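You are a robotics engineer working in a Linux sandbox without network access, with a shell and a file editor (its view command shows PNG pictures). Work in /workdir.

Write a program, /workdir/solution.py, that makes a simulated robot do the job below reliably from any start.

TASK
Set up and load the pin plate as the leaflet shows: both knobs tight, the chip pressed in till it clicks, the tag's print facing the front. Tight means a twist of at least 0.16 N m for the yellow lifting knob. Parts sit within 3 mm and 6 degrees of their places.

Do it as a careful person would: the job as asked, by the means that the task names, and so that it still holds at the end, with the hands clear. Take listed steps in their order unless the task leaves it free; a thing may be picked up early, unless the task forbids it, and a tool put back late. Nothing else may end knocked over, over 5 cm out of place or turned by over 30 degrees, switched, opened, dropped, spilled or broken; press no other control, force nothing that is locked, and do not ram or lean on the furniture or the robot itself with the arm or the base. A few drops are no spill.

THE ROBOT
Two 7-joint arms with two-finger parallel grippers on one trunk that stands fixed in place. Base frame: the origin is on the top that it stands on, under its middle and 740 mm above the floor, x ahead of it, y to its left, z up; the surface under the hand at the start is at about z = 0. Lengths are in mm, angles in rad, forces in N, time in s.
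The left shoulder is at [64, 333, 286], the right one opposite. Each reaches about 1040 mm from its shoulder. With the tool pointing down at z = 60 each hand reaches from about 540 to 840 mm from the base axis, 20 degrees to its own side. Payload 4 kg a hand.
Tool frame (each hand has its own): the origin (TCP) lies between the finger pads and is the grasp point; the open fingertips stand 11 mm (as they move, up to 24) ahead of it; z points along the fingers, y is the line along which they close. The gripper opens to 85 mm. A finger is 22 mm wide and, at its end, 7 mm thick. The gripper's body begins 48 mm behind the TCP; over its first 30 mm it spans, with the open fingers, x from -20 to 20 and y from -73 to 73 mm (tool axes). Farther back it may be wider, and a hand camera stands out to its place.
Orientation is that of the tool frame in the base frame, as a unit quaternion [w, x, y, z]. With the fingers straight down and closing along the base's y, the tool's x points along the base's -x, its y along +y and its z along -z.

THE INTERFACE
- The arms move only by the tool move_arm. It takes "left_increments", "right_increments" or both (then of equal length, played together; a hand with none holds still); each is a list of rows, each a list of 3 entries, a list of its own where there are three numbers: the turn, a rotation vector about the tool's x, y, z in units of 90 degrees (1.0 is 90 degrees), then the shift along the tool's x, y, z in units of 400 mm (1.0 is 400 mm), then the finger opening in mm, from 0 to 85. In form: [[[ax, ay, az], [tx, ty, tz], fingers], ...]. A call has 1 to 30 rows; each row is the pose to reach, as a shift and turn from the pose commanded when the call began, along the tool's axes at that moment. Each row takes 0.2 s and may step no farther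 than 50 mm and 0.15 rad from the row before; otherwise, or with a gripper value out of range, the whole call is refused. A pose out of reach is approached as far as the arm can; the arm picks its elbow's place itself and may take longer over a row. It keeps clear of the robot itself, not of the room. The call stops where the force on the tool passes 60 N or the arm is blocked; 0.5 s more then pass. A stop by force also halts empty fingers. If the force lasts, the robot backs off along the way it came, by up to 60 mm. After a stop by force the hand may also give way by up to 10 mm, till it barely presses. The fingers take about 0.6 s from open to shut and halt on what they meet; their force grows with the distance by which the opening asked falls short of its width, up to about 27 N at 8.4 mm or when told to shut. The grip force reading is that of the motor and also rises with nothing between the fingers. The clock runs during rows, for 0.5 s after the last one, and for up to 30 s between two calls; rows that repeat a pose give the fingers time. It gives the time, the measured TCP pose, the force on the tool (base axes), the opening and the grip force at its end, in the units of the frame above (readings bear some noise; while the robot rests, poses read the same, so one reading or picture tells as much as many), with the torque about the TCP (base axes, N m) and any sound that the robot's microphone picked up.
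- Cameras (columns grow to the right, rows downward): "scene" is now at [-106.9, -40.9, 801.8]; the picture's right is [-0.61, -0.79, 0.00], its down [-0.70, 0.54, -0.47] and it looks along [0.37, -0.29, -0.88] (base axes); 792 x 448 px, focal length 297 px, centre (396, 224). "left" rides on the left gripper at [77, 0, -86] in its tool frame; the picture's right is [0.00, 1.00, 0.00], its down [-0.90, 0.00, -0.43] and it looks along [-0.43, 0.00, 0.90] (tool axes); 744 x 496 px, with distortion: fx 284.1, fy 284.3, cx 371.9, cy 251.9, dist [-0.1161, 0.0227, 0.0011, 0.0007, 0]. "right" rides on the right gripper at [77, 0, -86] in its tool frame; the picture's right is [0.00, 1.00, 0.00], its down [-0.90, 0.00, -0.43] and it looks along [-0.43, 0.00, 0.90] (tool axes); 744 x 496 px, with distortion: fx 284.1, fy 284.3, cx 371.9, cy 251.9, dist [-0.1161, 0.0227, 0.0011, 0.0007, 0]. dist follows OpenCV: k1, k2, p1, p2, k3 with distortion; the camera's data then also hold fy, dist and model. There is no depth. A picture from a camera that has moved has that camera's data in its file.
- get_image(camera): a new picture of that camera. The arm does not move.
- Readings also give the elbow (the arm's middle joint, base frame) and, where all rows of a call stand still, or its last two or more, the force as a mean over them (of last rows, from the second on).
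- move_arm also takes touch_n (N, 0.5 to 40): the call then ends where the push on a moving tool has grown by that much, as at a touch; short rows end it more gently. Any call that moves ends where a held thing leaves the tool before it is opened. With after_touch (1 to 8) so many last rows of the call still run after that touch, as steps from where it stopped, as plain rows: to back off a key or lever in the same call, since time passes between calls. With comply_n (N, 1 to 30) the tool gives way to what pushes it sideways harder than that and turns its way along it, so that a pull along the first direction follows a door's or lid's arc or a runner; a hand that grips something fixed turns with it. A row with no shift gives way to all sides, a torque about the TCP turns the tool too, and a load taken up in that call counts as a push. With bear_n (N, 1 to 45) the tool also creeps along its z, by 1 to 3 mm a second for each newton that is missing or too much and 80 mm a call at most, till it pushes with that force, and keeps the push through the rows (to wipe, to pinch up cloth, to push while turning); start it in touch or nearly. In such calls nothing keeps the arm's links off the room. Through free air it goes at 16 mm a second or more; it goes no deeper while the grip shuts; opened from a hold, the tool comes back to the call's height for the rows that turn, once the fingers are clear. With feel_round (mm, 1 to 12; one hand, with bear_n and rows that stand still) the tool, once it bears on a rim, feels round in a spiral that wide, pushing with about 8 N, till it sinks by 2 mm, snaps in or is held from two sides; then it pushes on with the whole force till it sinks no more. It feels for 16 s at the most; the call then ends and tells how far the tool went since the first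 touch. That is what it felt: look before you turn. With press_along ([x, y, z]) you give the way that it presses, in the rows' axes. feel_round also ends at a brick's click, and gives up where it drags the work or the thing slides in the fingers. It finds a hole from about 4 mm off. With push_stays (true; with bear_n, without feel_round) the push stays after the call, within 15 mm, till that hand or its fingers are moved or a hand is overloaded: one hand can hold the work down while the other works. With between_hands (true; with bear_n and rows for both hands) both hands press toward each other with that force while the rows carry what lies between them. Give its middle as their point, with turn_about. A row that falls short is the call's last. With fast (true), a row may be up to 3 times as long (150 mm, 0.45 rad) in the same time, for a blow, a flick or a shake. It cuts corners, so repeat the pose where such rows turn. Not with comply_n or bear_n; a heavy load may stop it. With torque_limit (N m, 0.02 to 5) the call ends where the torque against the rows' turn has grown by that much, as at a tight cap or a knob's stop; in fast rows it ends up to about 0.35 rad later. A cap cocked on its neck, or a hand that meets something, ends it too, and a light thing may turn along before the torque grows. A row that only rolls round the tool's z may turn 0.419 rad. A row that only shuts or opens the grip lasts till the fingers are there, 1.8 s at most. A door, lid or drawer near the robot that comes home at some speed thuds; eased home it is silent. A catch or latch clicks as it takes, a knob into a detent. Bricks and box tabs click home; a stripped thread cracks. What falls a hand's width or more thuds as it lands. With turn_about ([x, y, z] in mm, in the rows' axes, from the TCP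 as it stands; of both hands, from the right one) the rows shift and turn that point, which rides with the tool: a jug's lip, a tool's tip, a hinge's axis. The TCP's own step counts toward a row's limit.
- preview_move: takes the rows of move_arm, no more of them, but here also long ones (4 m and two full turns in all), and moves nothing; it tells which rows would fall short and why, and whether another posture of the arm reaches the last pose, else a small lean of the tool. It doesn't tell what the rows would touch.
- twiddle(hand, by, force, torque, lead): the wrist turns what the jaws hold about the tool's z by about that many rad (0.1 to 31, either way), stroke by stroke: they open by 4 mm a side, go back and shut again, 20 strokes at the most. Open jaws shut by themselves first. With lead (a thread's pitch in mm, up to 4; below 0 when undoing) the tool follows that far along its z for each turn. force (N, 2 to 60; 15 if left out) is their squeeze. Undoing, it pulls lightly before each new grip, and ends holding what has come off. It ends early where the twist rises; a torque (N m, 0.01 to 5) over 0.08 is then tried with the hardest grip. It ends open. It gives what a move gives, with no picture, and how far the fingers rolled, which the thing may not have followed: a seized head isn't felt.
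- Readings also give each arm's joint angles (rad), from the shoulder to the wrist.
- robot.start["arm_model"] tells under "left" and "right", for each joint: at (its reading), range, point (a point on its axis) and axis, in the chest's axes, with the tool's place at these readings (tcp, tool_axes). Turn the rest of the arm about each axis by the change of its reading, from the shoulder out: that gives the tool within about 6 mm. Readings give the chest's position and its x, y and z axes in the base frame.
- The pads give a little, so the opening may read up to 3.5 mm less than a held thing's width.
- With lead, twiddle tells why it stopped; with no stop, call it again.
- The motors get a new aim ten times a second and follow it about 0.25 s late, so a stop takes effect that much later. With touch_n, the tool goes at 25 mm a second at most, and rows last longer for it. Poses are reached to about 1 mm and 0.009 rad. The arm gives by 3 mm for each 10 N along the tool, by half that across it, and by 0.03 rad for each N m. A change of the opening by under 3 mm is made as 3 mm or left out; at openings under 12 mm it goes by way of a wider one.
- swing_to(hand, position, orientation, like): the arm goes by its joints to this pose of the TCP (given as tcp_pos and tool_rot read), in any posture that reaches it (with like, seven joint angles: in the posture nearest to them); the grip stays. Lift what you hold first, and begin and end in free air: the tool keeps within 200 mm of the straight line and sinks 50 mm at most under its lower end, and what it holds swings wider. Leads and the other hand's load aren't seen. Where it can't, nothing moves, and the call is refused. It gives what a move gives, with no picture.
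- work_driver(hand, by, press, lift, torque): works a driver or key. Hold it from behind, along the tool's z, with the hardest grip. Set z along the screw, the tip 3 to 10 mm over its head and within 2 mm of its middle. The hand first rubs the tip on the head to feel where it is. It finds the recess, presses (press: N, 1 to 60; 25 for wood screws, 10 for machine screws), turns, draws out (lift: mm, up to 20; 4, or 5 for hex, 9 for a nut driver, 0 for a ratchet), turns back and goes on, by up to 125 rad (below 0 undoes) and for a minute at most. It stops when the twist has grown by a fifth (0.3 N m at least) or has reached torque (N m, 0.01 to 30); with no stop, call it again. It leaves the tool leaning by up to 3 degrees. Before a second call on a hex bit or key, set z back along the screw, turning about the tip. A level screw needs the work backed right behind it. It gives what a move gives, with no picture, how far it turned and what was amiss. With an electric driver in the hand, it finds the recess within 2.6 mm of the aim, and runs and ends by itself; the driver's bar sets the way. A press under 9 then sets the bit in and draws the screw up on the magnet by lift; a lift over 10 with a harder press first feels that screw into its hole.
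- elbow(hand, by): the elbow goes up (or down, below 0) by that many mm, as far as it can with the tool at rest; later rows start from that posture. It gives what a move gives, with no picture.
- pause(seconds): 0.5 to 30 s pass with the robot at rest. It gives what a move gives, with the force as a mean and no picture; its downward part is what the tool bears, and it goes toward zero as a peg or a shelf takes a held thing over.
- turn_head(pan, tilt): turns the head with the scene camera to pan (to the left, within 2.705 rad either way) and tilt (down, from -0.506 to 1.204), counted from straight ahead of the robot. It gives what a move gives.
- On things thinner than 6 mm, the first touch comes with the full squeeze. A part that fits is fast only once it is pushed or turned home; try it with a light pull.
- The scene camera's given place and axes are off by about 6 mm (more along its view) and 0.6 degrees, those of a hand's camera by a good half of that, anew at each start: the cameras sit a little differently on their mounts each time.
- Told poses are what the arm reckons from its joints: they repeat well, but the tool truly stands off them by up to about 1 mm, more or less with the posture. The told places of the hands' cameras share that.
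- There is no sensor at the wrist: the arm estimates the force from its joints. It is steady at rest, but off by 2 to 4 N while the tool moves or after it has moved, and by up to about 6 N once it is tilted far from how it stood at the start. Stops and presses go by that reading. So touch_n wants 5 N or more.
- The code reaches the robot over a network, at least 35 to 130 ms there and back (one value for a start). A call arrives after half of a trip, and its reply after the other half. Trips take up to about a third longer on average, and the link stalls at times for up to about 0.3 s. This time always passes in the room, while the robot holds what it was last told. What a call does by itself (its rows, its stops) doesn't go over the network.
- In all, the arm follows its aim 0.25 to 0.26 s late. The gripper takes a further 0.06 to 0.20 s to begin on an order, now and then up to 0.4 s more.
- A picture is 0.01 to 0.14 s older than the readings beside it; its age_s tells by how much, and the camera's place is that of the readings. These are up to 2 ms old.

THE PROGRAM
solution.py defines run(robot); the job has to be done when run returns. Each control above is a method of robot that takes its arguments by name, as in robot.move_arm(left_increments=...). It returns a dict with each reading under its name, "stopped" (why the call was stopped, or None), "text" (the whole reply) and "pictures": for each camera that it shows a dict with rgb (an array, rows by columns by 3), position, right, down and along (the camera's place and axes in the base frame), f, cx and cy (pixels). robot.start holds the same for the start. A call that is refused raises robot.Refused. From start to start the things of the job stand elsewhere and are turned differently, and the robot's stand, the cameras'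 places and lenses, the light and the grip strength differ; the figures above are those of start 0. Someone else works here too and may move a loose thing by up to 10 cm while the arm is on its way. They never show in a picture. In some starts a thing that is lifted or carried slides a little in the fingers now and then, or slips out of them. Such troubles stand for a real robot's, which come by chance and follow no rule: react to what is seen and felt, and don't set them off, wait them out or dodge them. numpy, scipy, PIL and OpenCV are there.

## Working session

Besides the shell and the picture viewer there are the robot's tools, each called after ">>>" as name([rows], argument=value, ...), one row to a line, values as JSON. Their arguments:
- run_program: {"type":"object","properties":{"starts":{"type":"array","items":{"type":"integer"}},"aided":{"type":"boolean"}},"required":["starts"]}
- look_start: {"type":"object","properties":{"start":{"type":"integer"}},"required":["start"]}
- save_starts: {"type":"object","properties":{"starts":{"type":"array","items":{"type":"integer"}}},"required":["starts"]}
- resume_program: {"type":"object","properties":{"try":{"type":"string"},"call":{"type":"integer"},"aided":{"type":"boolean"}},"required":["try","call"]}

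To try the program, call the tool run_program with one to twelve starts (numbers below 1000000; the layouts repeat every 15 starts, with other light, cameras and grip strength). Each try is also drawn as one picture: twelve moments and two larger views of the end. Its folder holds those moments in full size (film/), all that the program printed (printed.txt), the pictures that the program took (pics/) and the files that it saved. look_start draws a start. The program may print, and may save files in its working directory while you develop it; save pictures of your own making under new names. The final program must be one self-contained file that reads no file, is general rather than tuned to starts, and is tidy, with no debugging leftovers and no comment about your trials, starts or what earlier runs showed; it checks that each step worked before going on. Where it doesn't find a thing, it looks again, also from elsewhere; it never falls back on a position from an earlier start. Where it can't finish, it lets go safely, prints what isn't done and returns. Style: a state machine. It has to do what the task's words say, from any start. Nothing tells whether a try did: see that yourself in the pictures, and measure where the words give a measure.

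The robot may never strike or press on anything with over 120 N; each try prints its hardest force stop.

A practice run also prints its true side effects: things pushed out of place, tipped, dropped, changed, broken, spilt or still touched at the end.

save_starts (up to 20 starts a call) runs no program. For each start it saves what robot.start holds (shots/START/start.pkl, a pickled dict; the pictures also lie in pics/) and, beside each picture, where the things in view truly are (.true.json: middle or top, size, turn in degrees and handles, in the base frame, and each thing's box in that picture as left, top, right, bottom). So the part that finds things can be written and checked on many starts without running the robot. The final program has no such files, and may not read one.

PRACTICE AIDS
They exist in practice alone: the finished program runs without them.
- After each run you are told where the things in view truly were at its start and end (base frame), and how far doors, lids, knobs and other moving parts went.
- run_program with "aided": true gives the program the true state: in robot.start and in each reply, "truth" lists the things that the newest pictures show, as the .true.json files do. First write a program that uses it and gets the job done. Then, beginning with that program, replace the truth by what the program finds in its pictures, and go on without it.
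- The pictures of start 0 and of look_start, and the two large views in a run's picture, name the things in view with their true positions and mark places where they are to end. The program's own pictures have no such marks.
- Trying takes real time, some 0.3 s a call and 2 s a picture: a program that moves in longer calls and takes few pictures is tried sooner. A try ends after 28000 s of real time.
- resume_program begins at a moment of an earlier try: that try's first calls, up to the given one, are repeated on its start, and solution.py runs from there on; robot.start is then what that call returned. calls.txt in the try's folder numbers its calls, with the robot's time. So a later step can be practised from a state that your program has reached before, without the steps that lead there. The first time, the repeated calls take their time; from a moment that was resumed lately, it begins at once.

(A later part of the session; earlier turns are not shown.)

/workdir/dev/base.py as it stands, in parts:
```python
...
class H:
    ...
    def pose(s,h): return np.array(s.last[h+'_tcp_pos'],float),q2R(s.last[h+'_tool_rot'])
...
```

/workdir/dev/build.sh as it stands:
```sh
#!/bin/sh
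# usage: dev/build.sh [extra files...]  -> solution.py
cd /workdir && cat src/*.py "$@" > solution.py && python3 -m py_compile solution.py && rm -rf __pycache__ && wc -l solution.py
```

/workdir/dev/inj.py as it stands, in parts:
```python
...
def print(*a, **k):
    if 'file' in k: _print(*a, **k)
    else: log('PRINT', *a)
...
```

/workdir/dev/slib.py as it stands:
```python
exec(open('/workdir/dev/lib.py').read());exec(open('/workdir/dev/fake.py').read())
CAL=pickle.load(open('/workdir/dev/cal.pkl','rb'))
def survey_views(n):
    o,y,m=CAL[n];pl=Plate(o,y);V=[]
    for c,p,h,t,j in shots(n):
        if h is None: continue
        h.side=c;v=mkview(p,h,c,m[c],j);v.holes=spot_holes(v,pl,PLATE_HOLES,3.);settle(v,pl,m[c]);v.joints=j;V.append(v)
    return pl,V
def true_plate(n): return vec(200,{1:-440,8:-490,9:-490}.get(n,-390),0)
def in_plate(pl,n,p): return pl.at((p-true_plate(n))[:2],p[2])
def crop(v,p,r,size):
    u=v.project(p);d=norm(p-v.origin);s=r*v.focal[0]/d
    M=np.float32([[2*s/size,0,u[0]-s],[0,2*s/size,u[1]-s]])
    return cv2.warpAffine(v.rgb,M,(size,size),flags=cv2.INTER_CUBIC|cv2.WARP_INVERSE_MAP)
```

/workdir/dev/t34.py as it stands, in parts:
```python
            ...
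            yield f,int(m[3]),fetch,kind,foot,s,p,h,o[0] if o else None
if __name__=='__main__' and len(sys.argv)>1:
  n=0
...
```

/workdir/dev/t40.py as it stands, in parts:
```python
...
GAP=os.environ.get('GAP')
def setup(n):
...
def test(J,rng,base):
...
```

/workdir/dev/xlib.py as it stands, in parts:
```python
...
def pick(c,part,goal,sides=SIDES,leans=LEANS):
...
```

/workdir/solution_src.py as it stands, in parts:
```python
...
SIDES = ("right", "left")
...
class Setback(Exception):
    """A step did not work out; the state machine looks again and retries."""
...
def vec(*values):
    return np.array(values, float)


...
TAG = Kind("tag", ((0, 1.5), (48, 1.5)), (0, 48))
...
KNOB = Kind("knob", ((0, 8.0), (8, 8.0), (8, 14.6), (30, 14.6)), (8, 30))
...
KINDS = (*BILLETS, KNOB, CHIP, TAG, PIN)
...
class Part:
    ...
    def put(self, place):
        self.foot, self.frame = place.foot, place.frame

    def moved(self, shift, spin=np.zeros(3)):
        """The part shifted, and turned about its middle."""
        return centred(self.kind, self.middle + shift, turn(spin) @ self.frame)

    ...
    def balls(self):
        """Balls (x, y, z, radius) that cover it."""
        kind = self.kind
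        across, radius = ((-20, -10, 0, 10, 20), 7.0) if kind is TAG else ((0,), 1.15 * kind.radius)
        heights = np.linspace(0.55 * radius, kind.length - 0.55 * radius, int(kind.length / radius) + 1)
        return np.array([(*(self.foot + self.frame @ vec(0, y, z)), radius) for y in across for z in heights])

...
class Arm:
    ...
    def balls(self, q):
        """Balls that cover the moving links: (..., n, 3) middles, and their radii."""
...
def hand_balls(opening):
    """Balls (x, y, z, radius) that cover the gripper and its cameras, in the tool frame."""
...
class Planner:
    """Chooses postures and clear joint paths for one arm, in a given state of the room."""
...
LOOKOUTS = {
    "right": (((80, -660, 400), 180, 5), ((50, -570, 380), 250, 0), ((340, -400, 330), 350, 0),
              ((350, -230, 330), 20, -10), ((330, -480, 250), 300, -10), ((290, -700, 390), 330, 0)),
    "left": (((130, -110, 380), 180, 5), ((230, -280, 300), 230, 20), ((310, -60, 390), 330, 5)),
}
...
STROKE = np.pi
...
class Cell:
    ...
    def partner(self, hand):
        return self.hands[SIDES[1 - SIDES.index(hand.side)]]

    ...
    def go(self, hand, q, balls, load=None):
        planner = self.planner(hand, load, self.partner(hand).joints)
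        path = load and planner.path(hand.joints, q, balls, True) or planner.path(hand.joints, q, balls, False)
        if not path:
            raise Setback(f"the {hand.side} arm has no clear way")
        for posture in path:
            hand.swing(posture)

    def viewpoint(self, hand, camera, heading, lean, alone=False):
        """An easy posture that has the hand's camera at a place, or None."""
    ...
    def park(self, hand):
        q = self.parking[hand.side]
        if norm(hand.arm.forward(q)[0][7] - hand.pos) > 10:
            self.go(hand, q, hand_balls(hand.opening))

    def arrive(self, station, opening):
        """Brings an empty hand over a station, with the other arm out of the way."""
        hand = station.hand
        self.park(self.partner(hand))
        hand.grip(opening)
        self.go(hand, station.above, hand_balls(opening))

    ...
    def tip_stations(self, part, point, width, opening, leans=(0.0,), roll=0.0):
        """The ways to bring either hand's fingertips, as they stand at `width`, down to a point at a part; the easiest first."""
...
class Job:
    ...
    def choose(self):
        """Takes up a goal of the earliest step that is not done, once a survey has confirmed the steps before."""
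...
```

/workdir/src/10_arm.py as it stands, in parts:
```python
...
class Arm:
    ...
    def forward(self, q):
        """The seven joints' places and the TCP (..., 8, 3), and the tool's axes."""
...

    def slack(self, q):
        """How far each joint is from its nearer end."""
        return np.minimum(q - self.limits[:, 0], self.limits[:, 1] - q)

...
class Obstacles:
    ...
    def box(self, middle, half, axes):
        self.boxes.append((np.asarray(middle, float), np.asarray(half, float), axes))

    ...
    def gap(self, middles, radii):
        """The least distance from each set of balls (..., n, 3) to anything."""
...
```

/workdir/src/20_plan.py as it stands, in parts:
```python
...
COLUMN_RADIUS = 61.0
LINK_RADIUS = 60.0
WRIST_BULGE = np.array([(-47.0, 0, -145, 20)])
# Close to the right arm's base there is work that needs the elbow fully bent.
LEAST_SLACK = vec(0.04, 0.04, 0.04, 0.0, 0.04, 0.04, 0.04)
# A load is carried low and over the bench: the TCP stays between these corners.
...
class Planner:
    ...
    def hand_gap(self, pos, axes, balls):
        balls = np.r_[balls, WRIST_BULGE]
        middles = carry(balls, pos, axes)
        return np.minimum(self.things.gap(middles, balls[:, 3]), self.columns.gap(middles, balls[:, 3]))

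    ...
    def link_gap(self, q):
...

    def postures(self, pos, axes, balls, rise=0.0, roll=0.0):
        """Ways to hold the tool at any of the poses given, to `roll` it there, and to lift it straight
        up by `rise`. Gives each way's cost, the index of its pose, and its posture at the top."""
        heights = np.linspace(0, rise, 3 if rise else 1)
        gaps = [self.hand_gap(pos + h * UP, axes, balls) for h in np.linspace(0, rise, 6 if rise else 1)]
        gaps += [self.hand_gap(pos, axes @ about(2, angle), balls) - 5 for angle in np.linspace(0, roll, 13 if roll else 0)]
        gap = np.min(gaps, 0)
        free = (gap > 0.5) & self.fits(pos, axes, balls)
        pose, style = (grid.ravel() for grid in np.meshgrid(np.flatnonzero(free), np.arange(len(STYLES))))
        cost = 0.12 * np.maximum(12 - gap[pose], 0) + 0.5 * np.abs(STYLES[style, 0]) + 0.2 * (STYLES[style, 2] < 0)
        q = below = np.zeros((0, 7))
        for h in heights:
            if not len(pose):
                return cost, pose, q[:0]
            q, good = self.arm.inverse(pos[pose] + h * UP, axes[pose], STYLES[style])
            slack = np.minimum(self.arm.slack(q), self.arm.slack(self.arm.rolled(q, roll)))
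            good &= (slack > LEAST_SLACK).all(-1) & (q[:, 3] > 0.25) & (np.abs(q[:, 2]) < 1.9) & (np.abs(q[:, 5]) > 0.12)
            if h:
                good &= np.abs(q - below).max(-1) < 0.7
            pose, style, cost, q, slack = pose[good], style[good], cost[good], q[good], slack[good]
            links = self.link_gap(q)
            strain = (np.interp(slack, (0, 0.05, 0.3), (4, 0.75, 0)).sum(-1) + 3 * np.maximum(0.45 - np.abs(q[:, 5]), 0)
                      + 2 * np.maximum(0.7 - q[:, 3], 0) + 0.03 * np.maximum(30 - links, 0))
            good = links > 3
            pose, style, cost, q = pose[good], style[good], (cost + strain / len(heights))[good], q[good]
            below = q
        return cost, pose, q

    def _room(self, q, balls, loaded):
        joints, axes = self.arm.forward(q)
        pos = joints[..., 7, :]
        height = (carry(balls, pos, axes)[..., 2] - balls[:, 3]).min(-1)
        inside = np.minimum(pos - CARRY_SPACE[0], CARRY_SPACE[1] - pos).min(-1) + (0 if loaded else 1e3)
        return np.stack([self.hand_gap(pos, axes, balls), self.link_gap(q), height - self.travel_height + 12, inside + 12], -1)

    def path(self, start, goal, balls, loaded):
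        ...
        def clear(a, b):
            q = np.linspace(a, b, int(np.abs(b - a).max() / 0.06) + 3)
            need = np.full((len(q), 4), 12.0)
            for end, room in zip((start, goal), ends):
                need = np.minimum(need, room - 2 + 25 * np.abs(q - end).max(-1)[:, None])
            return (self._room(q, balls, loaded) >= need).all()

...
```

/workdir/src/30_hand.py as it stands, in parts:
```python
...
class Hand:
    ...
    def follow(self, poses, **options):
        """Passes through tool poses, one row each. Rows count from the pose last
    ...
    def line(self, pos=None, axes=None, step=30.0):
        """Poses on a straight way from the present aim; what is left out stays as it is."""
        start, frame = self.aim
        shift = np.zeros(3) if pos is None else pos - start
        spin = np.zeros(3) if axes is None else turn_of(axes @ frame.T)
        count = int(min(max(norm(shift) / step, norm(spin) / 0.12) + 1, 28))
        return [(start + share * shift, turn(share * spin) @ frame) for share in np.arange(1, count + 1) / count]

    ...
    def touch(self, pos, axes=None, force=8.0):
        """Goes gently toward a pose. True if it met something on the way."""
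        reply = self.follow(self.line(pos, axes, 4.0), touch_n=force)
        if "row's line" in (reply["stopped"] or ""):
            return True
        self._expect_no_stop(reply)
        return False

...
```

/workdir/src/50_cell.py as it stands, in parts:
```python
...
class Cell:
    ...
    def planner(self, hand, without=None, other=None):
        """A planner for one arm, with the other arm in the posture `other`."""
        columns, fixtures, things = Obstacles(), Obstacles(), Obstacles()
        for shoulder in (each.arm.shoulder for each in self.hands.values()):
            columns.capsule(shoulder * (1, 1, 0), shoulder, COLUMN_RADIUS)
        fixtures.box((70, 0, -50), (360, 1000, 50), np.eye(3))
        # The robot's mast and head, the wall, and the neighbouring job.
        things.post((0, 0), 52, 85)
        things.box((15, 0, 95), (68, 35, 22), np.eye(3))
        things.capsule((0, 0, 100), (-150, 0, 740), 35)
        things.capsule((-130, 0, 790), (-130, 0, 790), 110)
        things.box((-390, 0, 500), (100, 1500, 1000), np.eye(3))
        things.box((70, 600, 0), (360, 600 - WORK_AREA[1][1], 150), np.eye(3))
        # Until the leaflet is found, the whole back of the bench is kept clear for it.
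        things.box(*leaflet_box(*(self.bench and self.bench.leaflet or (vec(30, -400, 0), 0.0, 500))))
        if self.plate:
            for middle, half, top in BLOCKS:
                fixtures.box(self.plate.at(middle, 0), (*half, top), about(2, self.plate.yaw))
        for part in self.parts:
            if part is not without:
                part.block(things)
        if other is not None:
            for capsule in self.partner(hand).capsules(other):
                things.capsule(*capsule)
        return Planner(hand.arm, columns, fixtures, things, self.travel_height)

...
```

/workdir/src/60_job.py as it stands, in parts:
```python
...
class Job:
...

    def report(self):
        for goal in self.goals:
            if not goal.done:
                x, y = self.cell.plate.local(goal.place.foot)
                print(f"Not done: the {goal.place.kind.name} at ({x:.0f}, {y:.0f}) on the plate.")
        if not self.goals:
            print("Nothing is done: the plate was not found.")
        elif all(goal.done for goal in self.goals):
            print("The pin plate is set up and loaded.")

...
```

```bash
cd /workdir && python3 - <<'E'
def sub(f,a,b):
    s=open(f).read();assert s.count(a)==1,(f,a,s.count(a));open(f,'w').write(s.replace(a,b))
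sub('src/10_arm.py','''    def slack(self, q):''','''    def lowered(self, q, drop, steps=4):
        """The postures in which rows end that lower the tool: the robot moves its joints as little as it can."""
        for _ in range(steps):
            points, axes = self.forward(q[:, None] + 1e-4 * np.eye(8, 7, -1))
            spins = axes[:, 1:] @ np.swapaxes(axes[:, :1], -1, -2)
            rates = np.concatenate([points[:, 1:, 7] - points[:, :1, 7], spins[..., (2, 0, 1), (1, 2, 0)]], -1) / 1e-4
            q = q - np.linalg.pinv(rates)[:, 2] * drop / steps
        return q

    def slack(self, q):''')
sub('src/20_plan.py','''LINK_RADIUS = 60.0
''','''LINK_RADIUS = 60.0
# The elbow's housing stands out to both sides of the links.
ELBOW_RADIUS = 76.0
''')
sub('src/20_plan.py','''    def postures(self,''','''    def elbow_gap(self, q):
        return self.things.gap(self.arm.forward(q)[0][..., 3:4, :], ELBOW_RADIUS)

    def postures(self,''')
sub('src/20_plan.py','''            below = q
        return cost, pose, q
''','''            below = q
        # The elbow drifts on the way down, which ends a little under the pose.
        elbow = self.elbow_gap(q)
        near = elbow < 2 * rise
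        elbow[near] = np.minimum(elbow[near], self.elbow_gap(self.arm.lowered(q[near], rise + 8)))
        good = elbow > 8
        return (cost + 0.05 * np.maximum(40 - elbow, 0))[good], pose[good], q[good]
''')
sub('src/20_plan.py','''        return np.stack([self.hand_gap(pos, axes, balls), self.link_gap(q), height - self.travel_height + 12, inside + 12], -1)
''','''        gaps = self.hand_gap(pos, axes, balls), self.link_gap(q), self.elbow_gap(q)
        return np.stack([*gaps, height - self.travel_height + 12, inside + 12], -1)
''')
sub('src/20_plan.py','''need = np.full((len(q), 4), 12.0)''','''need = np.full((len(q), ends.shape[1]), 12.0)''')
sub('src/50_cell.py','''things.box((-390, 0, 500), (100, 1500, 1000), np.eye(3))''','''things.box((-385, 0, 500), (100, 1500, 1000), np.eye(3))''')
sub('src/30_hand.py','''        reply = self.follow(self.line(pos, axes, 4.0), touch_n=force)
''','''        reply = self.follow(self.line(pos, axes, 4.0), touch_n=force)
        if "leant on" in reply["text"]:
            raise Setback(f"the {self.side} arm leant on something")
''')
sub('src/60_job.py','''    def report(self):
''','''    def report(self):
        press = self.cell.readings.get("hardest press of base, trunk or arm so far")
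        if press:
            print(f"An arm has pressed on something, with up to {press}.")
''')
E
cat src/25_grasp.py; for f in t40 t60 t61 t62 t63 t70 t71 t74; do echo "== $f"; head -c 420 dev/$f.py | tail -c 380; echo; done
```

```text
# ------------------------------------------------------------------ grasps

PAD_HALF_WIDTH, PAD_LENGTH = 11.0, 37.0
HEADINGS = np.radians(np.arange(0, 360, 15))


@dataclass
class Grasp:
    """A part as it sits in the jaws (in the tool frame), the width that they take
    it by, and how far that is from the firmest hold."""
    part: Part
    width: float
    shy: float = 0.0

    def poses(self, part):
        """The tool poses, with level jaws and from above, that hold it where `part` is."""
        by_ends = abs(self.part.axis[1]) > 0.5
        spins = np.zeros(1) if part.kind is TAG else vec(0, np.pi) if by_ends or not part.on_end or part.leaning else HEADINGS
        axes = part.frame @ about(2, spins) @ self.part.frame.T
        axes = axes[(np.abs(axes[:, 2, 1]) < 0.3) & (axes[:, 2, 2] < -0.45)]
        return part.foot - axes @ self.part.foot, axes


def make_grasps(kind, frame, stands, cramped):
    """The firmest hold that has a part's axes at `frame` in the tool frame, some shallower ones and, if room is
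    `cramped`, some off its middle. In each of the `stands` (part, ground) the fingertips stay above the ground."""
    width = vec(2 * kind.radius, TAG_WIDTH if kind is TAG else 2 * kind.radius, kind.length)[np.abs(frame[1]).argmax()]
    tip = fingertip(width)
    # A tag that lies flat offers only its thin edges, so the fingertips go right down for it.
    flat = kind is TAG and any(part.lying for part, _ in stands)

    def firmness(feet):
        line = feet[:, None, :] + np.arange(kind.body[0], kind.body[1] + 0.5)[:, None] * frame[:, 2]
        inside = np.minimum(PAD_HALF_WIDTH - np.abs(line[..., 0]), PAD_LENGTH / 2 - np.abs(line[..., 2] - tip + PAD_LENGTH / 2))
        hold = np.clip(inside + 0.5 + 2.5 * flat, 0, 3.5).sum(-1) + 0.1 * np.maximum(inside, 0).sum(-1)
        return (hold + 0.01 * line[..., 2].mean(-1)) * (line[..., 2].min(-1) >= -25)

    attitudes = [Grasp(Part(kind, np.zeros(3), frame), width).poses(part)[1] for part, _ in stands]
    if not all(len(axes) for axes in attitudes):
        return []
    feet = np.stack(np.meshgrid(np.arange(-60, 60.5), -frame[1, 2] * kind.length / 2, np.arange(-40, 85.5)), -1).reshape(-1, 3)
    for (part, ground), axes in zip(stands, attitudes):
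        corners = vec((-PAD_HALF_WIDTH, 0, tip), (PAD_HALF_WIDTH, 0, tip)) - feet[:, None, :]
        feet = feet[(corners @ axes[0, 2]).min(-1) + part.foot[2] >= ground + (2.9 if part.on_end else 0.1 if flat else 1.2)]
    if not len(feet):
        return []
    firmest = feet[firmness(feet).argmax()]
    grasps = []
    for aside, shy in itertools.product((0, -6, 6, -12, 12) if cramped else (0,), (0, 5, 10)):
        foot = feet[norm(feet - firmest - vec(aside, 0, shy)).argmin()]
        if firmness(foot[None])[0] >= 12 + 3 * shy and not any(norm(foot - other.part.foot) < 3 for other in grasps):
            grasps.append(Grasp(Part(kind, foot, frame), width, norm(foot - firmest)))
    return grasps


== t40
dropped parts
exec(open('/workdir/dev/slib.py').read())
import os
GAP=os.environ.get('GAP')
def setup(n):
    st=pickle.load(open('/workdir/shots/%d/start.pkl'%n,'rb'))
    J=Job(types.SimpleNamespace(start=st));c=J.cell
    pl,V=survey_views(n);c.plate=pl;c.bench=Bench(V,pl,[vec(0,0,0),vec(60,-330,0)]);c.look_around=lambda s,f:V
    def setq(h,q):
        p,a=h.arm.forward(q);
== t60
)
run='030_start58'
Vs=[]
for ids,call in surveys(run)[1:]:
    J=load_job(run,call);c=J.cell
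    Vs+=load_views(run,ids,c)[0]
pl=c.plate
def lugfit(c0):
    V=[v for v in Vs if norm(v.origin-pl.at(c0,0))<300 and v.sample(pl.at(c0,4)[None,None])[1].all() and not pl.hides(pl.at(c0,3)[None],v.origin)[0]]
    def score(ends):
        t=0;w=0
        for v in V:
            m=ends.
== t61
)
for run,k in (('029_start48',-1),('030_start48',1),('030_start48',-1)):
    ids,call=surveys(run)[k]
    J=load_job(run,call+1);c=J.cell
    tag=[p for p in c.parts if p.kind is TAG][0];goal=[g for g in J.goals if g.place.kind is TAG][0]
    print(run,call,tag.middle,c.plate.local(tag.middle),tag.frame[:,0],tag.span)
    print(np.round(c.ways_out(tag,c.planner(c.hands['right'
== t62
)
J=load_job('031_start48',9999);c=J.cell
tag=[p for p in c.parts if p.kind is TAG][0];goal=[g for g in J.goals if g.place.kind is TAG][0]
print(tag.middle,tag.frame)
for trial in (0,1):
    if trial:
        for g,p in zip(J.goals,[p for p in c.parts if p.kind is PIN]): p.put(g.place)
    c.holds={}
    t0=time.process_time();t=c.relay(tag,goal);print('  ',t and (t.cost,t.open
== t63
sorted(glob.glob('/workdir/runs/0[123]*/log.txt')):
    L=open(f).read().split('\n');fetch=None;prev=None;st=None
    for i,l in enumerate(L):
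        if l.startswith('FETCH'): fetch=l
        if l[:1].isupper(): st=l.split()[0]
        m=re.search(r't(\d+) (\w+) (\w) .*pos \[([^\]]*)\]',l)
        if m and 'held thing left' in l and 'DROP' not in L[i+1]+L[i+2]+L[i-1]+L[i-2] or
== t70
)
J=load_job('034_start51',int(sys.argv[1]));c=J.cell
part=[p for p in c.parts if p.kind is ALUMINIUM and p.lying][0]
print(part.middle,part.frame)
goal=[g for g in J.goals if not g.done and g.place.kind is ALUMINIUM][0]
print('direct',c.plan([part],goal))
def leads_on(halt, goals):
    with c.supposing(part, halt.place):
        return [bool(c.plan([halt.place], onward)) for o
== t71
)
for run in ('034_start51','034_start46','034_start53','033_start82'):
    ids,call=surveys(run)[0]
    J=load_job(run,call);c=J.cell;V,T=load_views(run,ids,c);root=c.hands['right'].arm.root
    b=Bench(V,c.plate,[np.zeros(3),root]);J=load_job(run,call+5);c=J.cell
    print(run,c.plate.origin)
    S=b.bare_spots([p for p in c.parts])
    def room(s): i,j=((s[:2]-WORK_AREA[0])/
== t74
plate moved elsewhere
src=open('/workdir/dev/t40.py').read();exec(src[:src.index('def test')])
n=int(sys.argv[1]);J=setup(n);c=J.cell;base=[(p.kind,p.foot,p.frame) for p in c.parts];pl0=c.plate;room0=c.bench.room.copy()
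for spec in sys.argv[2:]:
    x,y,a=map(float,spec.split(','));pl=Plate(vec(x,y,pl0.origin[2]),np.radians(a));c.plate=pl
    rng=np.random.default_rng(0);c.part
```

```bash
cd /workdir && cat dev/t40.py; echo ======; cat dev/t74.py; echo =====; cat dev/inj.py
```

```text
# offline: rescue planning for randomly dropped parts
exec(open('/workdir/dev/slib.py').read())
import os
GAP=os.environ.get('GAP')
def setup(n):
    st=pickle.load(open('/workdir/shots/%d/start.pkl'%n,'rb'))
    J=Job(types.SimpleNamespace(start=st));c=J.cell
    pl,V=survey_views(n);c.plate=pl;c.bench=Bench(V,pl,[vec(0,0,0),vec(60,-330,0)]);c.look_around=lambda s,f:V
    def setq(h,q):
        p,a=h.arm.forward(q);c.readings[h.side+'_joint angles']=q;c.readings[h.side+'_tcp_pos']=p[7]
    for h in c.hands.values(): setq(h,c.parking[h.side]);h.swing=(lambda q,h=h:setq(h,q));h.grip=lambda o:0
    J.survey()
    return J
def test(J,rng,base):
    c=J.cell;c.parts=[Part(k,f.copy(),m.copy()) for k,f,m in base]
    for g in J.goals: g.part=None;g.done=False
    k=rng.integers(12 if GAP else 20)
    for g in J.goals[:k+1]:
        cand=[p for p in J.loose() if p.kind is g.place.kind]
        p=min(cand,key=lambda p:(p.upright,norm(p.middle-g.place.middle)))
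        src=p.middle;p.put(g.place);g.part=p;g.done=True
    g.part=None;g.done=False;kind=p.kind
    for _ in range(300):
        t=rng.choice([0,1,rng.uniform(),rng.uniform()]);xy=src+t*(g.place.middle-src)+rng.normal(0,35,3)
        if GAP: xy=c.plate.at(vec(rng.uniform(-40,70),rng.choice([-1,1])*rng.uniform(165,222)),0)
        lying=rng.uniform()<{PIN:1,TAG:1,KNOB:.3,CHIP:.3}.get(kind,.5)
        h,_=resting(kind,lying)
        fr=about(2,rng.uniform(0,7))@about(1,np.pi*rng.integers(2)*(kind not in BILLETS)-lying*np.pi/2)
        m=vec(*xy[:2],c.plate.floor(xy)+h);q=Part(kind,m-fr[:,2]*kind.length/2,fr)
        pts=m+rng.uniform(-1,1,(6000,3))*35;pts=pts[q.contains(pts)]
        if (c.plate.floor(pts)>pts[:,2]+0.3).any() or any(o.contains(pts).any() for o in c.parts if o is not p): continue
        if any(norm(c.plate.local(pts)-s).min()<4 for s in STUDS): continue
        i,j=((m[:2]-WORK_AREA[0])/MAP_STEP).astype(int)
        if not(0<=i<c.bench.open.shape[0] and 0<=j<c.bench.open.shape[1] and c.bench.open[i,j]): continue
        break
    p.put(q);desc='%2d %-8s %s loc%s z%.0f h%.0f ax%.0f'%(k,kind.name[:8],m[:2].round(),c.plate.local(m).round(),m[2],np.degrees(np.arctan2(q.axis[1],q.axis[0])),q.axis[2])
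    t0=time.process_time();seq=[];J.stuck=[];c.drags=[];c.tried=[];J.moves=0
    try:
        while not(any(x.part is p for x in J.goals)) and len(seq)<8:
            J.checked_step=3;s=J.choose()
            if s==J.drag:
                d=J.move;c.drags.append(d);ac=(d.shift-p.axis*(p.axis@d.shift))*(p.kind is not TAG);p.put(p.moved(d.shift-ac/2));seq.append('drag %s'%d.shift.round());continue
            if s!=J.fetch: J.goal.done=True;continue
            t=J.move;c.arrive(t.pick,t.opening);c.go(t.pick.hand,t.place.above,np.r_[hand_balls(t.grasp.width),t.grasp.part.balls()],t.part)
            for x in J.goals:
                if x.part is t.part: x.part=None;x.done=False
            t.part.put(t.goal.entry)
            if not t.goal.step: c.tried.append(t.goal.entry)
            if t.goal.step: t.goal.part=t.part;t.goal.done=True
            seq.append(('' if t.part is p else 'other ')+('goal' if t.goal.step else 'up' if t.goal.place.upright else 'side')+' %.1f'%t.cost)
            if t.part is p and (t.goal.step or t.goal.place.upright): break
            if t.part is not p and t.goal.step: seq.append('SKIPPED');break
    except Setback as e: seq.append('SETBACK '+str(e))
    print(desc,seq,'%.0fs'%(time.process_time()-t0),flush=True)
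n,seed,cnt=map(int,sys.argv[1:4])
J=setup(n);base=[(p.kind,p.foot,p.frame) for p in J.cell.parts]
for i in range(seed,seed+cnt):
    print(i,end=' ');test(J,np.random.default_rng(i),base)
======
# offline: plans the whole job with the plate moved elsewhere
src=open('/workdir/dev/t40.py').read();exec(src[:src.index('def test')])
n=int(sys.argv[1]);J=setup(n);c=J.cell;base=[(p.kind,p.foot,p.frame) for p in c.parts];pl0=c.plate;room0=c.bench.room.copy()
for spec in sys.argv[2:]:
    x,y,a=map(float,spec.split(','));pl=Plate(vec(x,y,pl0.origin[2]),np.radians(a));c.plate=pl
    rng=np.random.default_rng(0);c.parts=[];R=about(2,pl.yaw-pl0.yaw);loose=[]
    for k,f,m in base:
        if pl0.floor(f)>5: c.parts.append(Part(k,pl.at(pl0.local(f),f[2]),R@m))
        else: loose.append(Part(k,f.copy(),m.copy()))
    free=(pl.floor(c.bench.points)<5)&c.bench.open&((room0>0)|(pl0.floor(c.bench.points)>5))
    c.bench.room=MAP_STEP*cv2.distanceTransform(np.pad(cv2.morphologyEx(free.astype(np.uint8),cv2.MORPH_CLOSE,np.ones((5,5),np.uint8)),1),cv2.DIST_L2,5)[1:-1,1:-1]
    for p in loose:
        def ok(m):
            i,j=((m[:2]-WORK_AREA[0])/2).astype(int)
            return 0<=i<290 and 0<=j<580 and c.bench.room[i,j]>p.kind.radius+22 and all(norm((o.middle-m)[:2])>65 for o in c.parts)
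        while not ok(p.middle):
            q=p.moved(vec(*rng.normal(0,60,2),0))
            if ok(q.middle): p.put(q)
        c.parts.append(p)
    root=c.hands['right'].arm.root
    J.goals=sorted(leaflet_goals(pl),key=lambda goal:(goal.step,norm(goal.place.foot-root)));J.stuck=[];J.moves=0;c.drags=[];c.tried=[]
    seq=[];t0=time.process_time()
    try:
        while not all(g.done for g in J.goals) and len(seq)<40:
            J.checked_step=3;s=J.choose()
            if s==J.drag:
                d=J.move;p=d.part;c.drags.append(d);p.put(p.moved(d.shift));seq.append('drag');continue
            if s==J.tighten:
                g=J.goal;neck=vec(*g.place.foot[:2],g.ground+3);S=c.tip_stations(g.part,neck,2*KNOB.radius,2*KNOB.radius+12,roll=STROKE)
                if not S: raise Setback('no tighten')
                g.done=True;g.part.put(g.place);continue
            t=J.move;c.arrive(t.pick,t.opening);c.go(t.pick.hand,t.place.above,np.r_[hand_balls(t.grasp.width),t.grasp.part.balls()],t.part)
            t.part.put(t.goal.entry)
            if t.goal.step: t.goal.part=t.part;t.goal.done=t.part.kind is not KNOB;c.tried=[]
            else: c.tried.append(t.goal.entry)
            seq.append(t.part.kind.name[0]+('' if t.goal.step else '~')+'%.0f'%t.cost)
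    except Setback as e: seq.append('SETBACK '+str(e)+str([g.place.foot.round() for g in J.goals if not g.done][:2]))
    print(spec,' '.join(seq),'%.0fs'%(time.process_time()-t0),flush=True)
=====


# ======== development only: drops parts on purpose to practise the recovery
MOST_SETBACKS, MOST_MOVES = 40, 120
RATES = {PIN: 0.22, TAG: 0.5, CHIP: 0.4, KNOB: 0.35, BRASS: 0.25, ALUMINIUM: 0.25}
TIMES, MODES, FIRST, COUNT_FIRST = 1, ['lift', 'swing', 'swing', 'descent'], None, 0
INJ = dict(rng=None, mode=None, tried=[], n=0)
def print(*a, **k):
    if 'file' in k: _print(*a, **k)
    else: log('PRINT', *a)
def let_slip(hand, vel=np.zeros(3)):
    w = hand.opening; pos, axes = hand.aim
    poses = [(pos + vel * k, axes) for k in range(1, 6)]
    rows = hand.rows(poses)
    for r in rows[2:]: r[2] = min(w + 5, 85)
    hand.call('move_arm', **{hand.side + '_increments': rows}); hand.aim = poses[-1]
    hand.grip(0); INJ['mode'] = None; INJ['n'] += 1
    log('DROP', INJ['n'], INJ['what'], 'at', hand.pos)
    if norm(vel): hand.move(pos)
_lift = Job.lift
def lift(self):
    t, rng = self.move, INJ['rng']; hand = t.pick.hand
    INJ['mode'] = None
    if t.goal.step and INJ['tried'].count(id(t.goal)) < TIMES:
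        INJ['tried'].append(id(t.goal))
        if rng.uniform() < RATES[t.part.kind]:
            INJ['mode'] = rng.choice(MODES); INJ['what'] = (t.part.kind.name, str(INJ['mode']))
    if INJ['mode'] == 'lift':
        log('LIFT'); pos = hand.aim[0]
        hand.move(pos + 16 * UP, step=6); hand.move(pos + rng.uniform(16, t.pick.rise) * UP); let_slip(hand)
        hand.move(pos + t.pick.rise * UP); self._check_grip()
    return _lift(self)
Job.lift = lift
_swing = Hand.swing
def swing(self, q, splits=4):
    if INJ['mode'] == 'swing' and self.asked == 0:
        INJ['mode'] = None; a = self.joints; u = INJ['rng'].uniform(0.1, 0.85)
        _swing(self, a + u * (q - a))
        way = self.arm.forward(a + (u + 0.05) * (q - a))[0][7] - self.pos
        let_slip(self, unit(way * (1, 1, 0)) * INJ['rng'].uniform(5, 16))
    _swing(self, q, splits)
Hand.swing = swing
_touch = Hand.touch
def touch(self, pos, axes=None, force=8.0):
    if INJ['mode'] == 'descent' and self.asked == 0:
        self.move(self.aim[0] + INJ['rng'].uniform(0, 0.6) * (pos - self.aim[0])); let_slip(self)
    return _touch(self, pos, axes, force)
Hand.touch = touch
SEEN_TRUTH = {}
_picture = Cell.picture
def picture(self, hand):
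    v = _picture(self, hand)
    t = TRUTH[0] or []; t = t['things'] if isinstance(t, dict) else t
    for o in t: SEEN_TRUTH[(o['name'], *o['centre'])] = o
    return v
Cell.picture = picture
_survey = Job.survey
def survey(self):
    SEEN_TRUTH.clear()
    try: return _survey(self)
    finally:
        for o in SEEN_TRUTH.values():
            if o['centre'][1] > 190: continue
            near = min(self.cell.parts, key=lambda p: norm(p.middle - o['centre']), default=None)
            d = norm(near.middle - o['centre']) if near else 99
            if d > 4 or o['tilt'] > 3:
                log('  TRUE', o['name'], o['centre'], 'tilt', o['tilt'], 'yaw', o['yaw'], 'MISSED' if d > 4 else 'found', '%.1f' % d, near and near.axis)
Job.survey = survey
def run(robot):
    INJ['rng'] = np.random.default_rng(int(np.asarray(robot.start['pictures']['scene']['rgb'], np.int64).sum()))
    J = Job(robot)
    if FIRST:
        _goals = leaflet_goals
        def goals(plate):
            G = _goals(plate); F = [g for g in G if g.place.kind in FIRST]
            for i in INJ['rng'].permutation(len(F))[:COUNT_FIRST]: F[i].step = 0.5
            return G
        globals()['leaflet_goals'] = goals
        _choose = Job.choose
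        def choose(self):
            return _choose(self) if self.checked_step == 0.5 else self.leave
        Job.choose = choose
    J.run()
    _print('drops', INJ['n'], 'setbacks', J.setbacks, 'done', ''.join(str(int(g.done)) for g in J.goals))
```

```bash
cd /workdir && cat > dev/t90.py <<'E'
# offline: whole job, elbow clearance
src=open('/workdir/dev/t40.py').read();exec(src[:src.index('def test')])
if os.environ.get('OLD'):
    Planner.elbow_gap=lambda self,q: np.full(np.shape(q)[:-1],999.)
def low(s): return min(s.hand.arm.forward(s.hand.arm.lowered(s.above[None],s.rise+8))[0][0,3,0],s.hand.arm.forward(s.above)[0][3,0])
def watch(c):
    W=[999.]
    for h in c.hands.values():
        def sw(q,h=h,f=h.swing): W[0]=min(W[0],h.arm.forward(np.linspace(h.joints,q,30))[0][:,3,0].min());f(q)
        h.swing=sw
    return W
if __name__=='__main__' and not os.environ.get('LIB'):
  for n in map(int,sys.argv[1:]):
    J=setup(n);c=J.cell;W=watch(c);seq=[];E=[];t0=time.process_time()
    for side in SIDES:
        h=c.hands[side];c.park(c.partner(h))
        for l in LOOKOUTS[side]:
            q=c.viewpoint(h,*l)
            if q is None: seq.append('NOVIEW')
            else: c.go(h,q,hand_balls(85))
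    try:
        while not all(g.done for g in J.goals) and len(seq)<40:
            J.checked_step=3;s=J.choose()
            if s==J.drag:
                d=J.move;p=d.part;c.drags.append(d);p.put(p.moved(d.shift));seq.append('drag');continue
            if s==J.tighten:
                g=J.goal;neck=vec(*g.place.foot[:2],g.ground+3);S=c.tip_stations(g.part,neck,2*KNOB.radius,2*KNOB.radius+12,roll=STROKE)
                if not S: raise Setback('no tighten')
                E.append(low(S[0]));g.done=True;g.part.put(g.place);continue
            t=J.move;c.arrive(t.pick,t.opening);c.go(t.pick.hand,t.place.above,np.r_[hand_balls(t.grasp.width),t.grasp.part.balls()],t.part)
            E+=[low(t.pick),low(t.place)]
            t.part.put(t.goal.entry)
            if t.goal.step: t.goal.part=t.part;t.goal.done=t.part.kind is not KNOB;c.tried=[]
            else: c.tried.append(t.goal.entry)
            seq.append(t.part.kind.name[0]+('' if t.goal.step else '~')+'%.0f'%t.cost)
    except Setback as e: seq.append('SETBACK '+str(e))
    print(n,' '.join(seq),'| elbow %.0f path %.0f'%(min(E),W[0]),'%.0fs'%(time.process_time()-t0),flush=True)
E
export OPENBLAS_NUM_THREADS=1; (OLD=1 timeout 560 python3 dev/t90.py 0 1 2 3 4 5 6 7 8 9 10 11 12 13 14 > /tmp/old.txt 2>&1 &) ; sleep 3; timeout 560 python3 dev/t90.py 0 1 2 3 4 5 6 7 8 9 10 11 12 13 14 > /tmp/new.txt 2>&1; echo OLD; cat /tmp/old.txt; echo NEW; cat /tmp/new.txt
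```

```text
OLD
0 p5 p2 p3 p2 p2 p2 p1 p1 p3 p1 p2 p2 k2 t2 c1 k2 b3 a3 a3 b3 | elbow -34 path -34 73s
1 p3 p2 p3 p2 p2 p2 p2 p2 p3 p2 p2 p2 c2 t1 k1 k~3 k2 b3 a2 a3 b4 | elbow 65 path -8 105s
2 p4 p2 p2 p3 p2 p2 p2 p1 p2 p2 p2 p2 k3 t2 c2 k2 b3 a2 a2 b2 | elbow -25 path -31 71s
3 p5 p2 p3 p2 p2 p2 p2 p1 p2 p1 p3 p3 k3 t2 c2 k3 b3 a3 a3 b3 | elbow -41 path -41 82s
4 p5 p3 p3 p2 p2 p2 p2 p1 p2 p1 p3 p2 k2 t2 c2 k~2 k2 b3 a2 a3 b3 | elbow -8 path -8 90s
5 p4 p2 p3 p2 p2 p2 p2 p1 p2 p1 p2 p2 k2 t2 c2 k5 b3 a2 a3 b3 | elbow -193 path -193 75s
NEW
0 p5 p2 p3 p2 p2 p2 p1 p1 p3 p1 p2 p2 k2 t2 c1 k2 b3 a3 a3 b3 | elbow -34 path -34 76s
1 p3 p2 p3 p2 p2 p2 p2 p2 p3 p2 p2 p2 c2 t1 k1 k~3 k2 b3 a2 a3 b4 | elbow 65 path -8 112s
2 p4 p2 p2 p3 p2 p2 p2 p1 p2 p2 p2 p2 k3 t2 c2 k2 b3 a2 a2 b2 | elbow -25 path -31 75s
3 p5 p2 p3 p2 p2 p2 p2 p1 p2 p1 p3 p3 k3 t2 c2 k3 b3 a3 a3 b3 | elbow -41 path -41 87s
4 p5 p3 p3 p2 p2 p2 p2 p1 p2 p1 p3 p2 k2 t2 c2 k~2 k2 b3 a2 a3 b3 | elbow -8 path -8 94s
```

```bash
cd /workdir; cmp solution.py dev/sol_039.py && echo "solution = tested build"; pgrep -af "dev/t" ; diff -r dev/src_bak39 src; export OPENBLAS_NUM_THREADS=1
nohup python3 dev/t90.py 5 13 6 7 8 > /tmp/new1.txt 2>&1 &
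nohup python3 dev/t90.py 9 10 11 12 14 > /tmp/new2.txt 2>&1 &
wait; cat /tmp/new1.txt /tmp/new2.txt
```

```text
solution = tested build
diff -r dev/src_bak39/10_arm.py src/10_arm.py
68a69,77
>     def lowered(self, q, drop, steps=4):
>         """The postures in which rows end that lower the tool: the robot moves its joints as little as it can."""
>         for _ in range(steps):
>             points, axes = self.forward(q[:, None] + 1e-4 * np.eye(8, 7, -1))
>             spins = axes[:, 1:] @ np.swapaxes(axes[:, :1], -1, -2)
>             rates = np.concatenate([points[:, 1:, 7] - points[:, :1, 7], spins[..., (2, 0, 1), (1, 2, 0)]], -1) / 1e-4
>             q = q - np.linalg.pinv(rates)[:, 2] * drop / steps
>         return q
> 
diff -r dev/src_bak39/20_plan.py src/20_plan.py
5a6,7
> # The elbow's housing stands out to both sides of the links.
> ELBOW_RADIUS = 76.0
42a45,47
>     def elbow_gap(self, q):
>         return self.things.gap(self.arm.forward(q)[0][..., 3:4, :], ELBOW_RADIUS)
> 
69c74,79
<         return cost, pose, q
---
>         # The elbow drifts on the way down, which ends a little under the pose.
>         elbow = self.elbow_gap(q)
>         near = elbow < 2 * rise
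>         elbow[near] = np.minimum(elbow[near], self.elbow_gap(self.arm.lowered(q[near], rise + 8)))
>         good = elbow > 8
>         return (cost + 0.05 * np.maximum(40 - elbow, 0))[good], pose[good], q[good]
76c86,87
<         return np.stack([self.hand_gap(pos, axes, balls), self.link_gap(q), height - self.travel_height + 12, inside + 12], -1)
---
>         gaps = self.hand_gap(pos, axes, balls), self.link_gap(q), self.elbow_gap(q)
>         return np.stack([*gaps, height - self.travel_height + 12, inside + 12], -1)
85c96
<             need = np.full((len(q), 4), 12.0)
---
>             need = np.full((len(q), ends.shape[1]), 12.0)
diff -r dev/src_bak39/30_hand.py src/30_hand.py
81a82,83
>         if "leant on" in reply["text"]:
>             raise Setback(f"the {self.side} arm leant on something")
diff -r dev/src_bak39/50_cell.py src/50_cell.py
88c88
<         things.box((-390, 0, 500), (100, 1500, 1000), np.eye(3))
---
>         things.box((-385, 0, 500), (100, 1500, 1000), np.eye(3))
diff -r dev/src_bak39/60_job.py src/60_job.py
32a33,35
>         press = self.cell.readings.get("hardest press of base, trunk or arm so far")
>         if press:
>             print(f"An arm has pressed on something, with up to {press}.")
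5 p4 p2 p3 p2 p2 p2 p2 p1 p2 p1 p2 p2 k2 t2 c2 k5 b3 a2 a3 b3 | elbow -116 path -116 85s
13 p5 p2 p3 p2 p2 p2 p2 p1 p2 p1 p2 p3 k2 t2 c2 k7 b3 a2 a3 b2 | elbow -196 path -196 92s
6 p5 p2 p2 p2 p3 p2 p2 p1 p2 p2 p2 p2 k2 t2 c2 k~3 k3 b3 a2 a3 b2 | elbow -13 path -13 80s
7 p~4 p6 p2 p3 p2 p3 p2 p1 p1 p2 p2 p2 p1 k2 t2 c1 k~3 k3 b3 a3 a3 b3 | elbow -92 path -30 100s
8 p3 p1 p3 p2 p2 p2 p2 p2 p3 p2 p2 p2 c2 t1 k1 k~3 k3 b3 a2 a3 b3 | elbow 21 path -8 116s
9 p5 p2 p2 p2 p2 p2 p2 p1 p3 p2 p3 p2 k5 c1 t1 k1 b3 a2 a3 b2 | elbow -34 path -46 98s
10 p5 p2 p3 p2 p2 p2 p2 p1 p2 p1 p3 p2 k3 t2 c1 k3 b3 a3 a4 b2 | elbow -38 path -38 89s
11 p5 p2 p3 p2 p2 p2 p2 p1 p3 p2 p2 p2 k3 t2 c2 k2 b3 a2 a3 b3 | elbow -16 path -16 83s
12 p5 p2 p3 p2 p2 p2 p2 p1 p2 p1 p2 p3 k3 t2 c2 k2 b3 a2 a3 b3 | elbow -6 path -8 87s
14 p5 p2 p3 p2 p2 p2 p2 p1 p2 p1 p3 p2 k2 t2 c1 k3 b3 a2 a3 b3 | elbow -55 path -55 79s
```

```bash
cd /workdir && cat > dev/t91.py <<'E'
# offline: rescue of a lying tag, elbow clearance
import os;os.environ['LIB']='1'
exec(open('/workdir/dev/t90.py').read())
src=open('/workdir/dev/t40.py').read();src=src[src.index('def test'):src.index('n,seed,cnt')]
src=src.replace("k=rng.integers(12 if GAP else 20)","k=[g.place.kind for g in J.goals].index(TAG)").replace("t=J.move;c.arrive","t=J.move;E.extend([low(t.pick),low(t.place)]);c.arrive").replace("print(desc,seq,","print(desc,seq,'elbow %.0f'%min(E+[999]),").replace("if t.part is p and (t.goal.step or t.goal.place.upright): break","if t.part is p and t.goal.step: break")
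exec(src)
n,seed,cnt=map(int,sys.argv[1:4])
J=setup(n);base=[(p.kind,p.foot,p.frame) for p in J.cell.parts]
for i in range(seed,seed+cnt):
    E=[];print(i,end=' ');test(J,np.random.default_rng(i),base)
E
export OPENBLAS_NUM_THREADS=1
OLD=1 timeout 540 python3 dev/t91.py 0 0 24 > /tmp/o.txt 2>&1 &
sleep 2; timeout 540 python3 dev/t91.py 0 0 24 > /tmp/n.txt 2>&1; wait; echo OLD; cut -c1-170 /tmp/o.txt; echo NEW; cut -c1-170 /tmp/n.txt
```

```text
OLD
0 13 tag      [ 136. -531.] loc[ -64. -141.] z21 h113 ax0 ['side 4.7', 'up 3.8', 'goal 1.8'] elbow 88 9s
1 13 tag      [ 125. -619.] loc[ -76. -228.] z1 h-16 ax0 ['up 3.5', 'goal 1.8'] elbow 88 2s
2 13 tag      [  47. -450.] loc[-154.  -59.] z1 h22 ax0 ['side 3.5', 'goal 6.3'] elbow -236 15s
3 13 tag      [ 125. -510.] loc[ -76. -119.] z21 h133 ax0 ['side 4.6', 'goal 7.0'] elbow -236 9s
4 13 tag      [ 174. -638.] loc[ -26. -247.] z17 h70 ax0 ['side 5.5', 'goal 7.0'] elbow -236 10s
5 13 tag      [ 120. -600.] loc[ -80. -210.] z1 h39 ax0 ['side 5.5', 'goal 6.7'] elbow -236 8s
6 13 tag      [ 207. -618.] loc[   7. -228.] z17 h-93 ax0 ['goal 7.1'] elbow -236 0s
7 13 tag      [ 116. -580.] loc[ -85. -190.] z1 h-31 ax0 ['goal 6.4'] elbow -236 1s
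8 13 tag      [ 158. -732.] loc[ -42. -341.] z1 h-31 ax0 ['up 3.6', 'goal 1.8'] elbow 88 2s
9 13 tag      [ 136. -581.] loc[ -64. -191.] z1 h-152 ax0 ['goal 6.5'] elbow -236 0s
10 13 tag      [ 172. -631.] loc[ -29. -240.] z17 h-22 ax0 ['goal 6.4'] elbow -236 1s
11 13 tag      [ 149. -543.] loc[ -52. -153.] z21 h159 ax0 ['side 4.5', 'up 3.8', 'goal 1.8'] elbow 88 10s
12 13 tag      [ 164. -582.] loc[ -36. -191.] z1 h-20 ax0 ['side 2.4', 'up 3.4', 'goal 1.8'] elbow 76 19s
13 13 tag      [ 223. -675.] loc[  23. -284.] z17 h76 ax0 ['goal 8.1'] elbow -236 1s
14 13 tag      [ 108. -491.] loc[ -93. -100.] z21 h50 ax0 ['side 3.2', 'up 3.3', 'goal 1.8'] elbow 88 6s
15 13 tag      [ 141. -517.] loc[ -60. -127.] z21 h-99 ax0 ['up 3.2', 'goal 2.1'] elbow 84 2s
16 13 tag      [ 191. -472.] loc[-10. -81.] z21 h-178 ax0 ['side 4.9', 'up 4.6', 'goal 1.8'] elbow 51 26s
17 13 tag      [  88. -579.] loc[-112. -188.] z1 h-65 ax0 ['up 4.8', 'goal 2.3'] elbow -112 2s
18 13 tag      [ 168. -640.] loc[ -32. -249.] z17 h159 ax0 ['up 4.5', 'goal 1.8'] elbow -191 2s
19 13 tag      [ 111. -489.] loc[-90. -98.] z21 h36 ax0 ['up 7.2', 'goal 1.8'] elbow 88 2s
20 13 tag      [ 123. -519.] loc[ -78. -128.] z21 h93 ax0 ['side 4.9', 'up 3.8', 'goal 1.8'] elbow 88 10s
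21 13 tag      [ 216. -676.] loc[  15. -285.] z17 h-35 ax0 ['up 3.7', 'goal 1.8'] elbow 88 2s
22 13 tag      [ 112. -673.] loc[ -89. -282.] z1 h165 ax0 ['up 3.6', 'goal 1.8'] elbow -187 2s
23 13 tag      [  51. -498.] loc[-149. -107.] z1 h-93 ax0 ['up 3.4', 'goal 2.1'] elbow 40 2s
NEW
0 13 tag      [ 136. -531.] loc[ -64. -141.] z21 h113 ax0 ['side 4.7', 'up 3.8', 'goal 1.8'] elbow 88 10s
1 13 tag      [ 125. -619.] loc[ -76. -228.] z1 h-16 ax0 ['up 3.5', 'goal 1.8'] elbow 88 2s
2 13 tag      [  47. -450.] loc[-154.  -59.] z1 h22 ax0 ['side 3.5', 'goal 6.8'] elbow -164 15s
3 13 tag      [ 125. -510.] loc[ -76. -119.] z21 h133 ax0 ['side 4.7', 'goal 7.6'] elbow -164 9s
4 13 tag      [ 174. -638.] loc[ -26. -247.] z17 h70 ax0 ['side 5.5', 'goal 7.1'] elbow -164 10s
5 13 tag      [ 120. -600.] loc[ -80. -210.] z1 h39 ax0 ['side 5.4', 'goal 7.1'] elbow -164 8s
6 13 tag      [ 207. -618.] loc[   7. -228.] z17 h-93 ax0 ['goal 7.4'] elbow -164 0s
7 13 tag      [ 116. -580.] loc[ -85. -190.] z1 h-31 ax0 ['goal 7.0'] elbow -164 1s
8 13 tag      [ 158. -732.] loc[ -42. -341.] z1 h-31 ax0 ['up 3.7', 'goal 1.8'] elbow 88 2s
9 13 tag      [ 136. -581.] loc[ -64. -191.] z1 h-152 ax0 ['goal 6.9'] elbow -164 0s
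10 13 tag      [ 172. -631.] loc[ -29. -240.] z17 h-22 ax0 ['goal 7.1'] elbow -164 1s
11 13 tag      [ 149. -543.] loc[ -52. -153.] z21 h159 ax0 ['side 4.5', 'up 3.8', 'goal 1.8'] elbow 88 11s
12 13 tag      [ 164. -582.] loc[ -36. -191.] z1 h-20 ax0 ['side 2.4', 'up 3.4', 'goal 1.8'] elbow 76 19s
13 13 tag      [ 223. -675.] loc[  23. -284.] z17 h76 ax0 ['goal 8.7'] elbow -164 1s
14 13 tag      [ 108. -491.] loc[ -93. -100.] z21 h50 ax0 ['side 3.2', 'up 3.3', 'goal 1.8'] elbow 88 6s
15 13 tag      [ 141. -517.] loc[ -60. -127.] z21 h-99 ax0 ['up 3.2', 'goal 2.1'] elbow 84 2s
16 13 tag      [ 191. -472.] loc[-10. -81.] z21 h-178 ax0 ['side 4.9', 'up 4.6', 'goal 1.8'] elbow 51 27s
17 13 tag      [  88. -579.] loc[-112. -188.] z1 h-65 ax0 ['up 4.8', 'goal 2.3'] elbow -112 2s
18 13 tag      [ 168. -640.] loc[ -32. -249.] z17 h159 ax0 ['up 4.5', 'goal 1.8'] elbow -30 2s
19 13 tag      [ 111. -489.] loc[-90. -98.] z21 h36 ax0 ['up 7.2', 'goal 1.8'] elbow 88 2s
20 13 tag      [ 123. -519.] loc[ -78. -128.] z21 h93 ax0 ['side 4.9', 'up 3.8', 'goal 1.8'] elbow 88 11s
21 13 tag      [ 216. -676.] loc[  15. -285.] z17 h-35 ax0 ['up 3.7', 'goal 1.8'] elbow 88 2s
22 13 tag      [ 112. -673.] loc[ -89. -282.] z1 h165 ax0 ['up 3.6', 'goal 2.1'] elbow -93 2s
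23 13 tag      [  51. -498.] loc[-149. -107.] z1 h-93 ax0 ['up 2.9', 'goal 1.8'] elbow 88 2s
```

```bash
cd /workdir && cat > /tmp/opt.py <<'E'

RATES = {k: 1.0 for k in KINDS}
TIMES, MODES, FIRST, COUNT_FIRST = 2, ['lift', 'swing', 'swing'], (TAG,), 1
E
dev/build.sh dev/trace.py dev/inj.py /tmp/opt.py
```

```text
2309 solution.py
```

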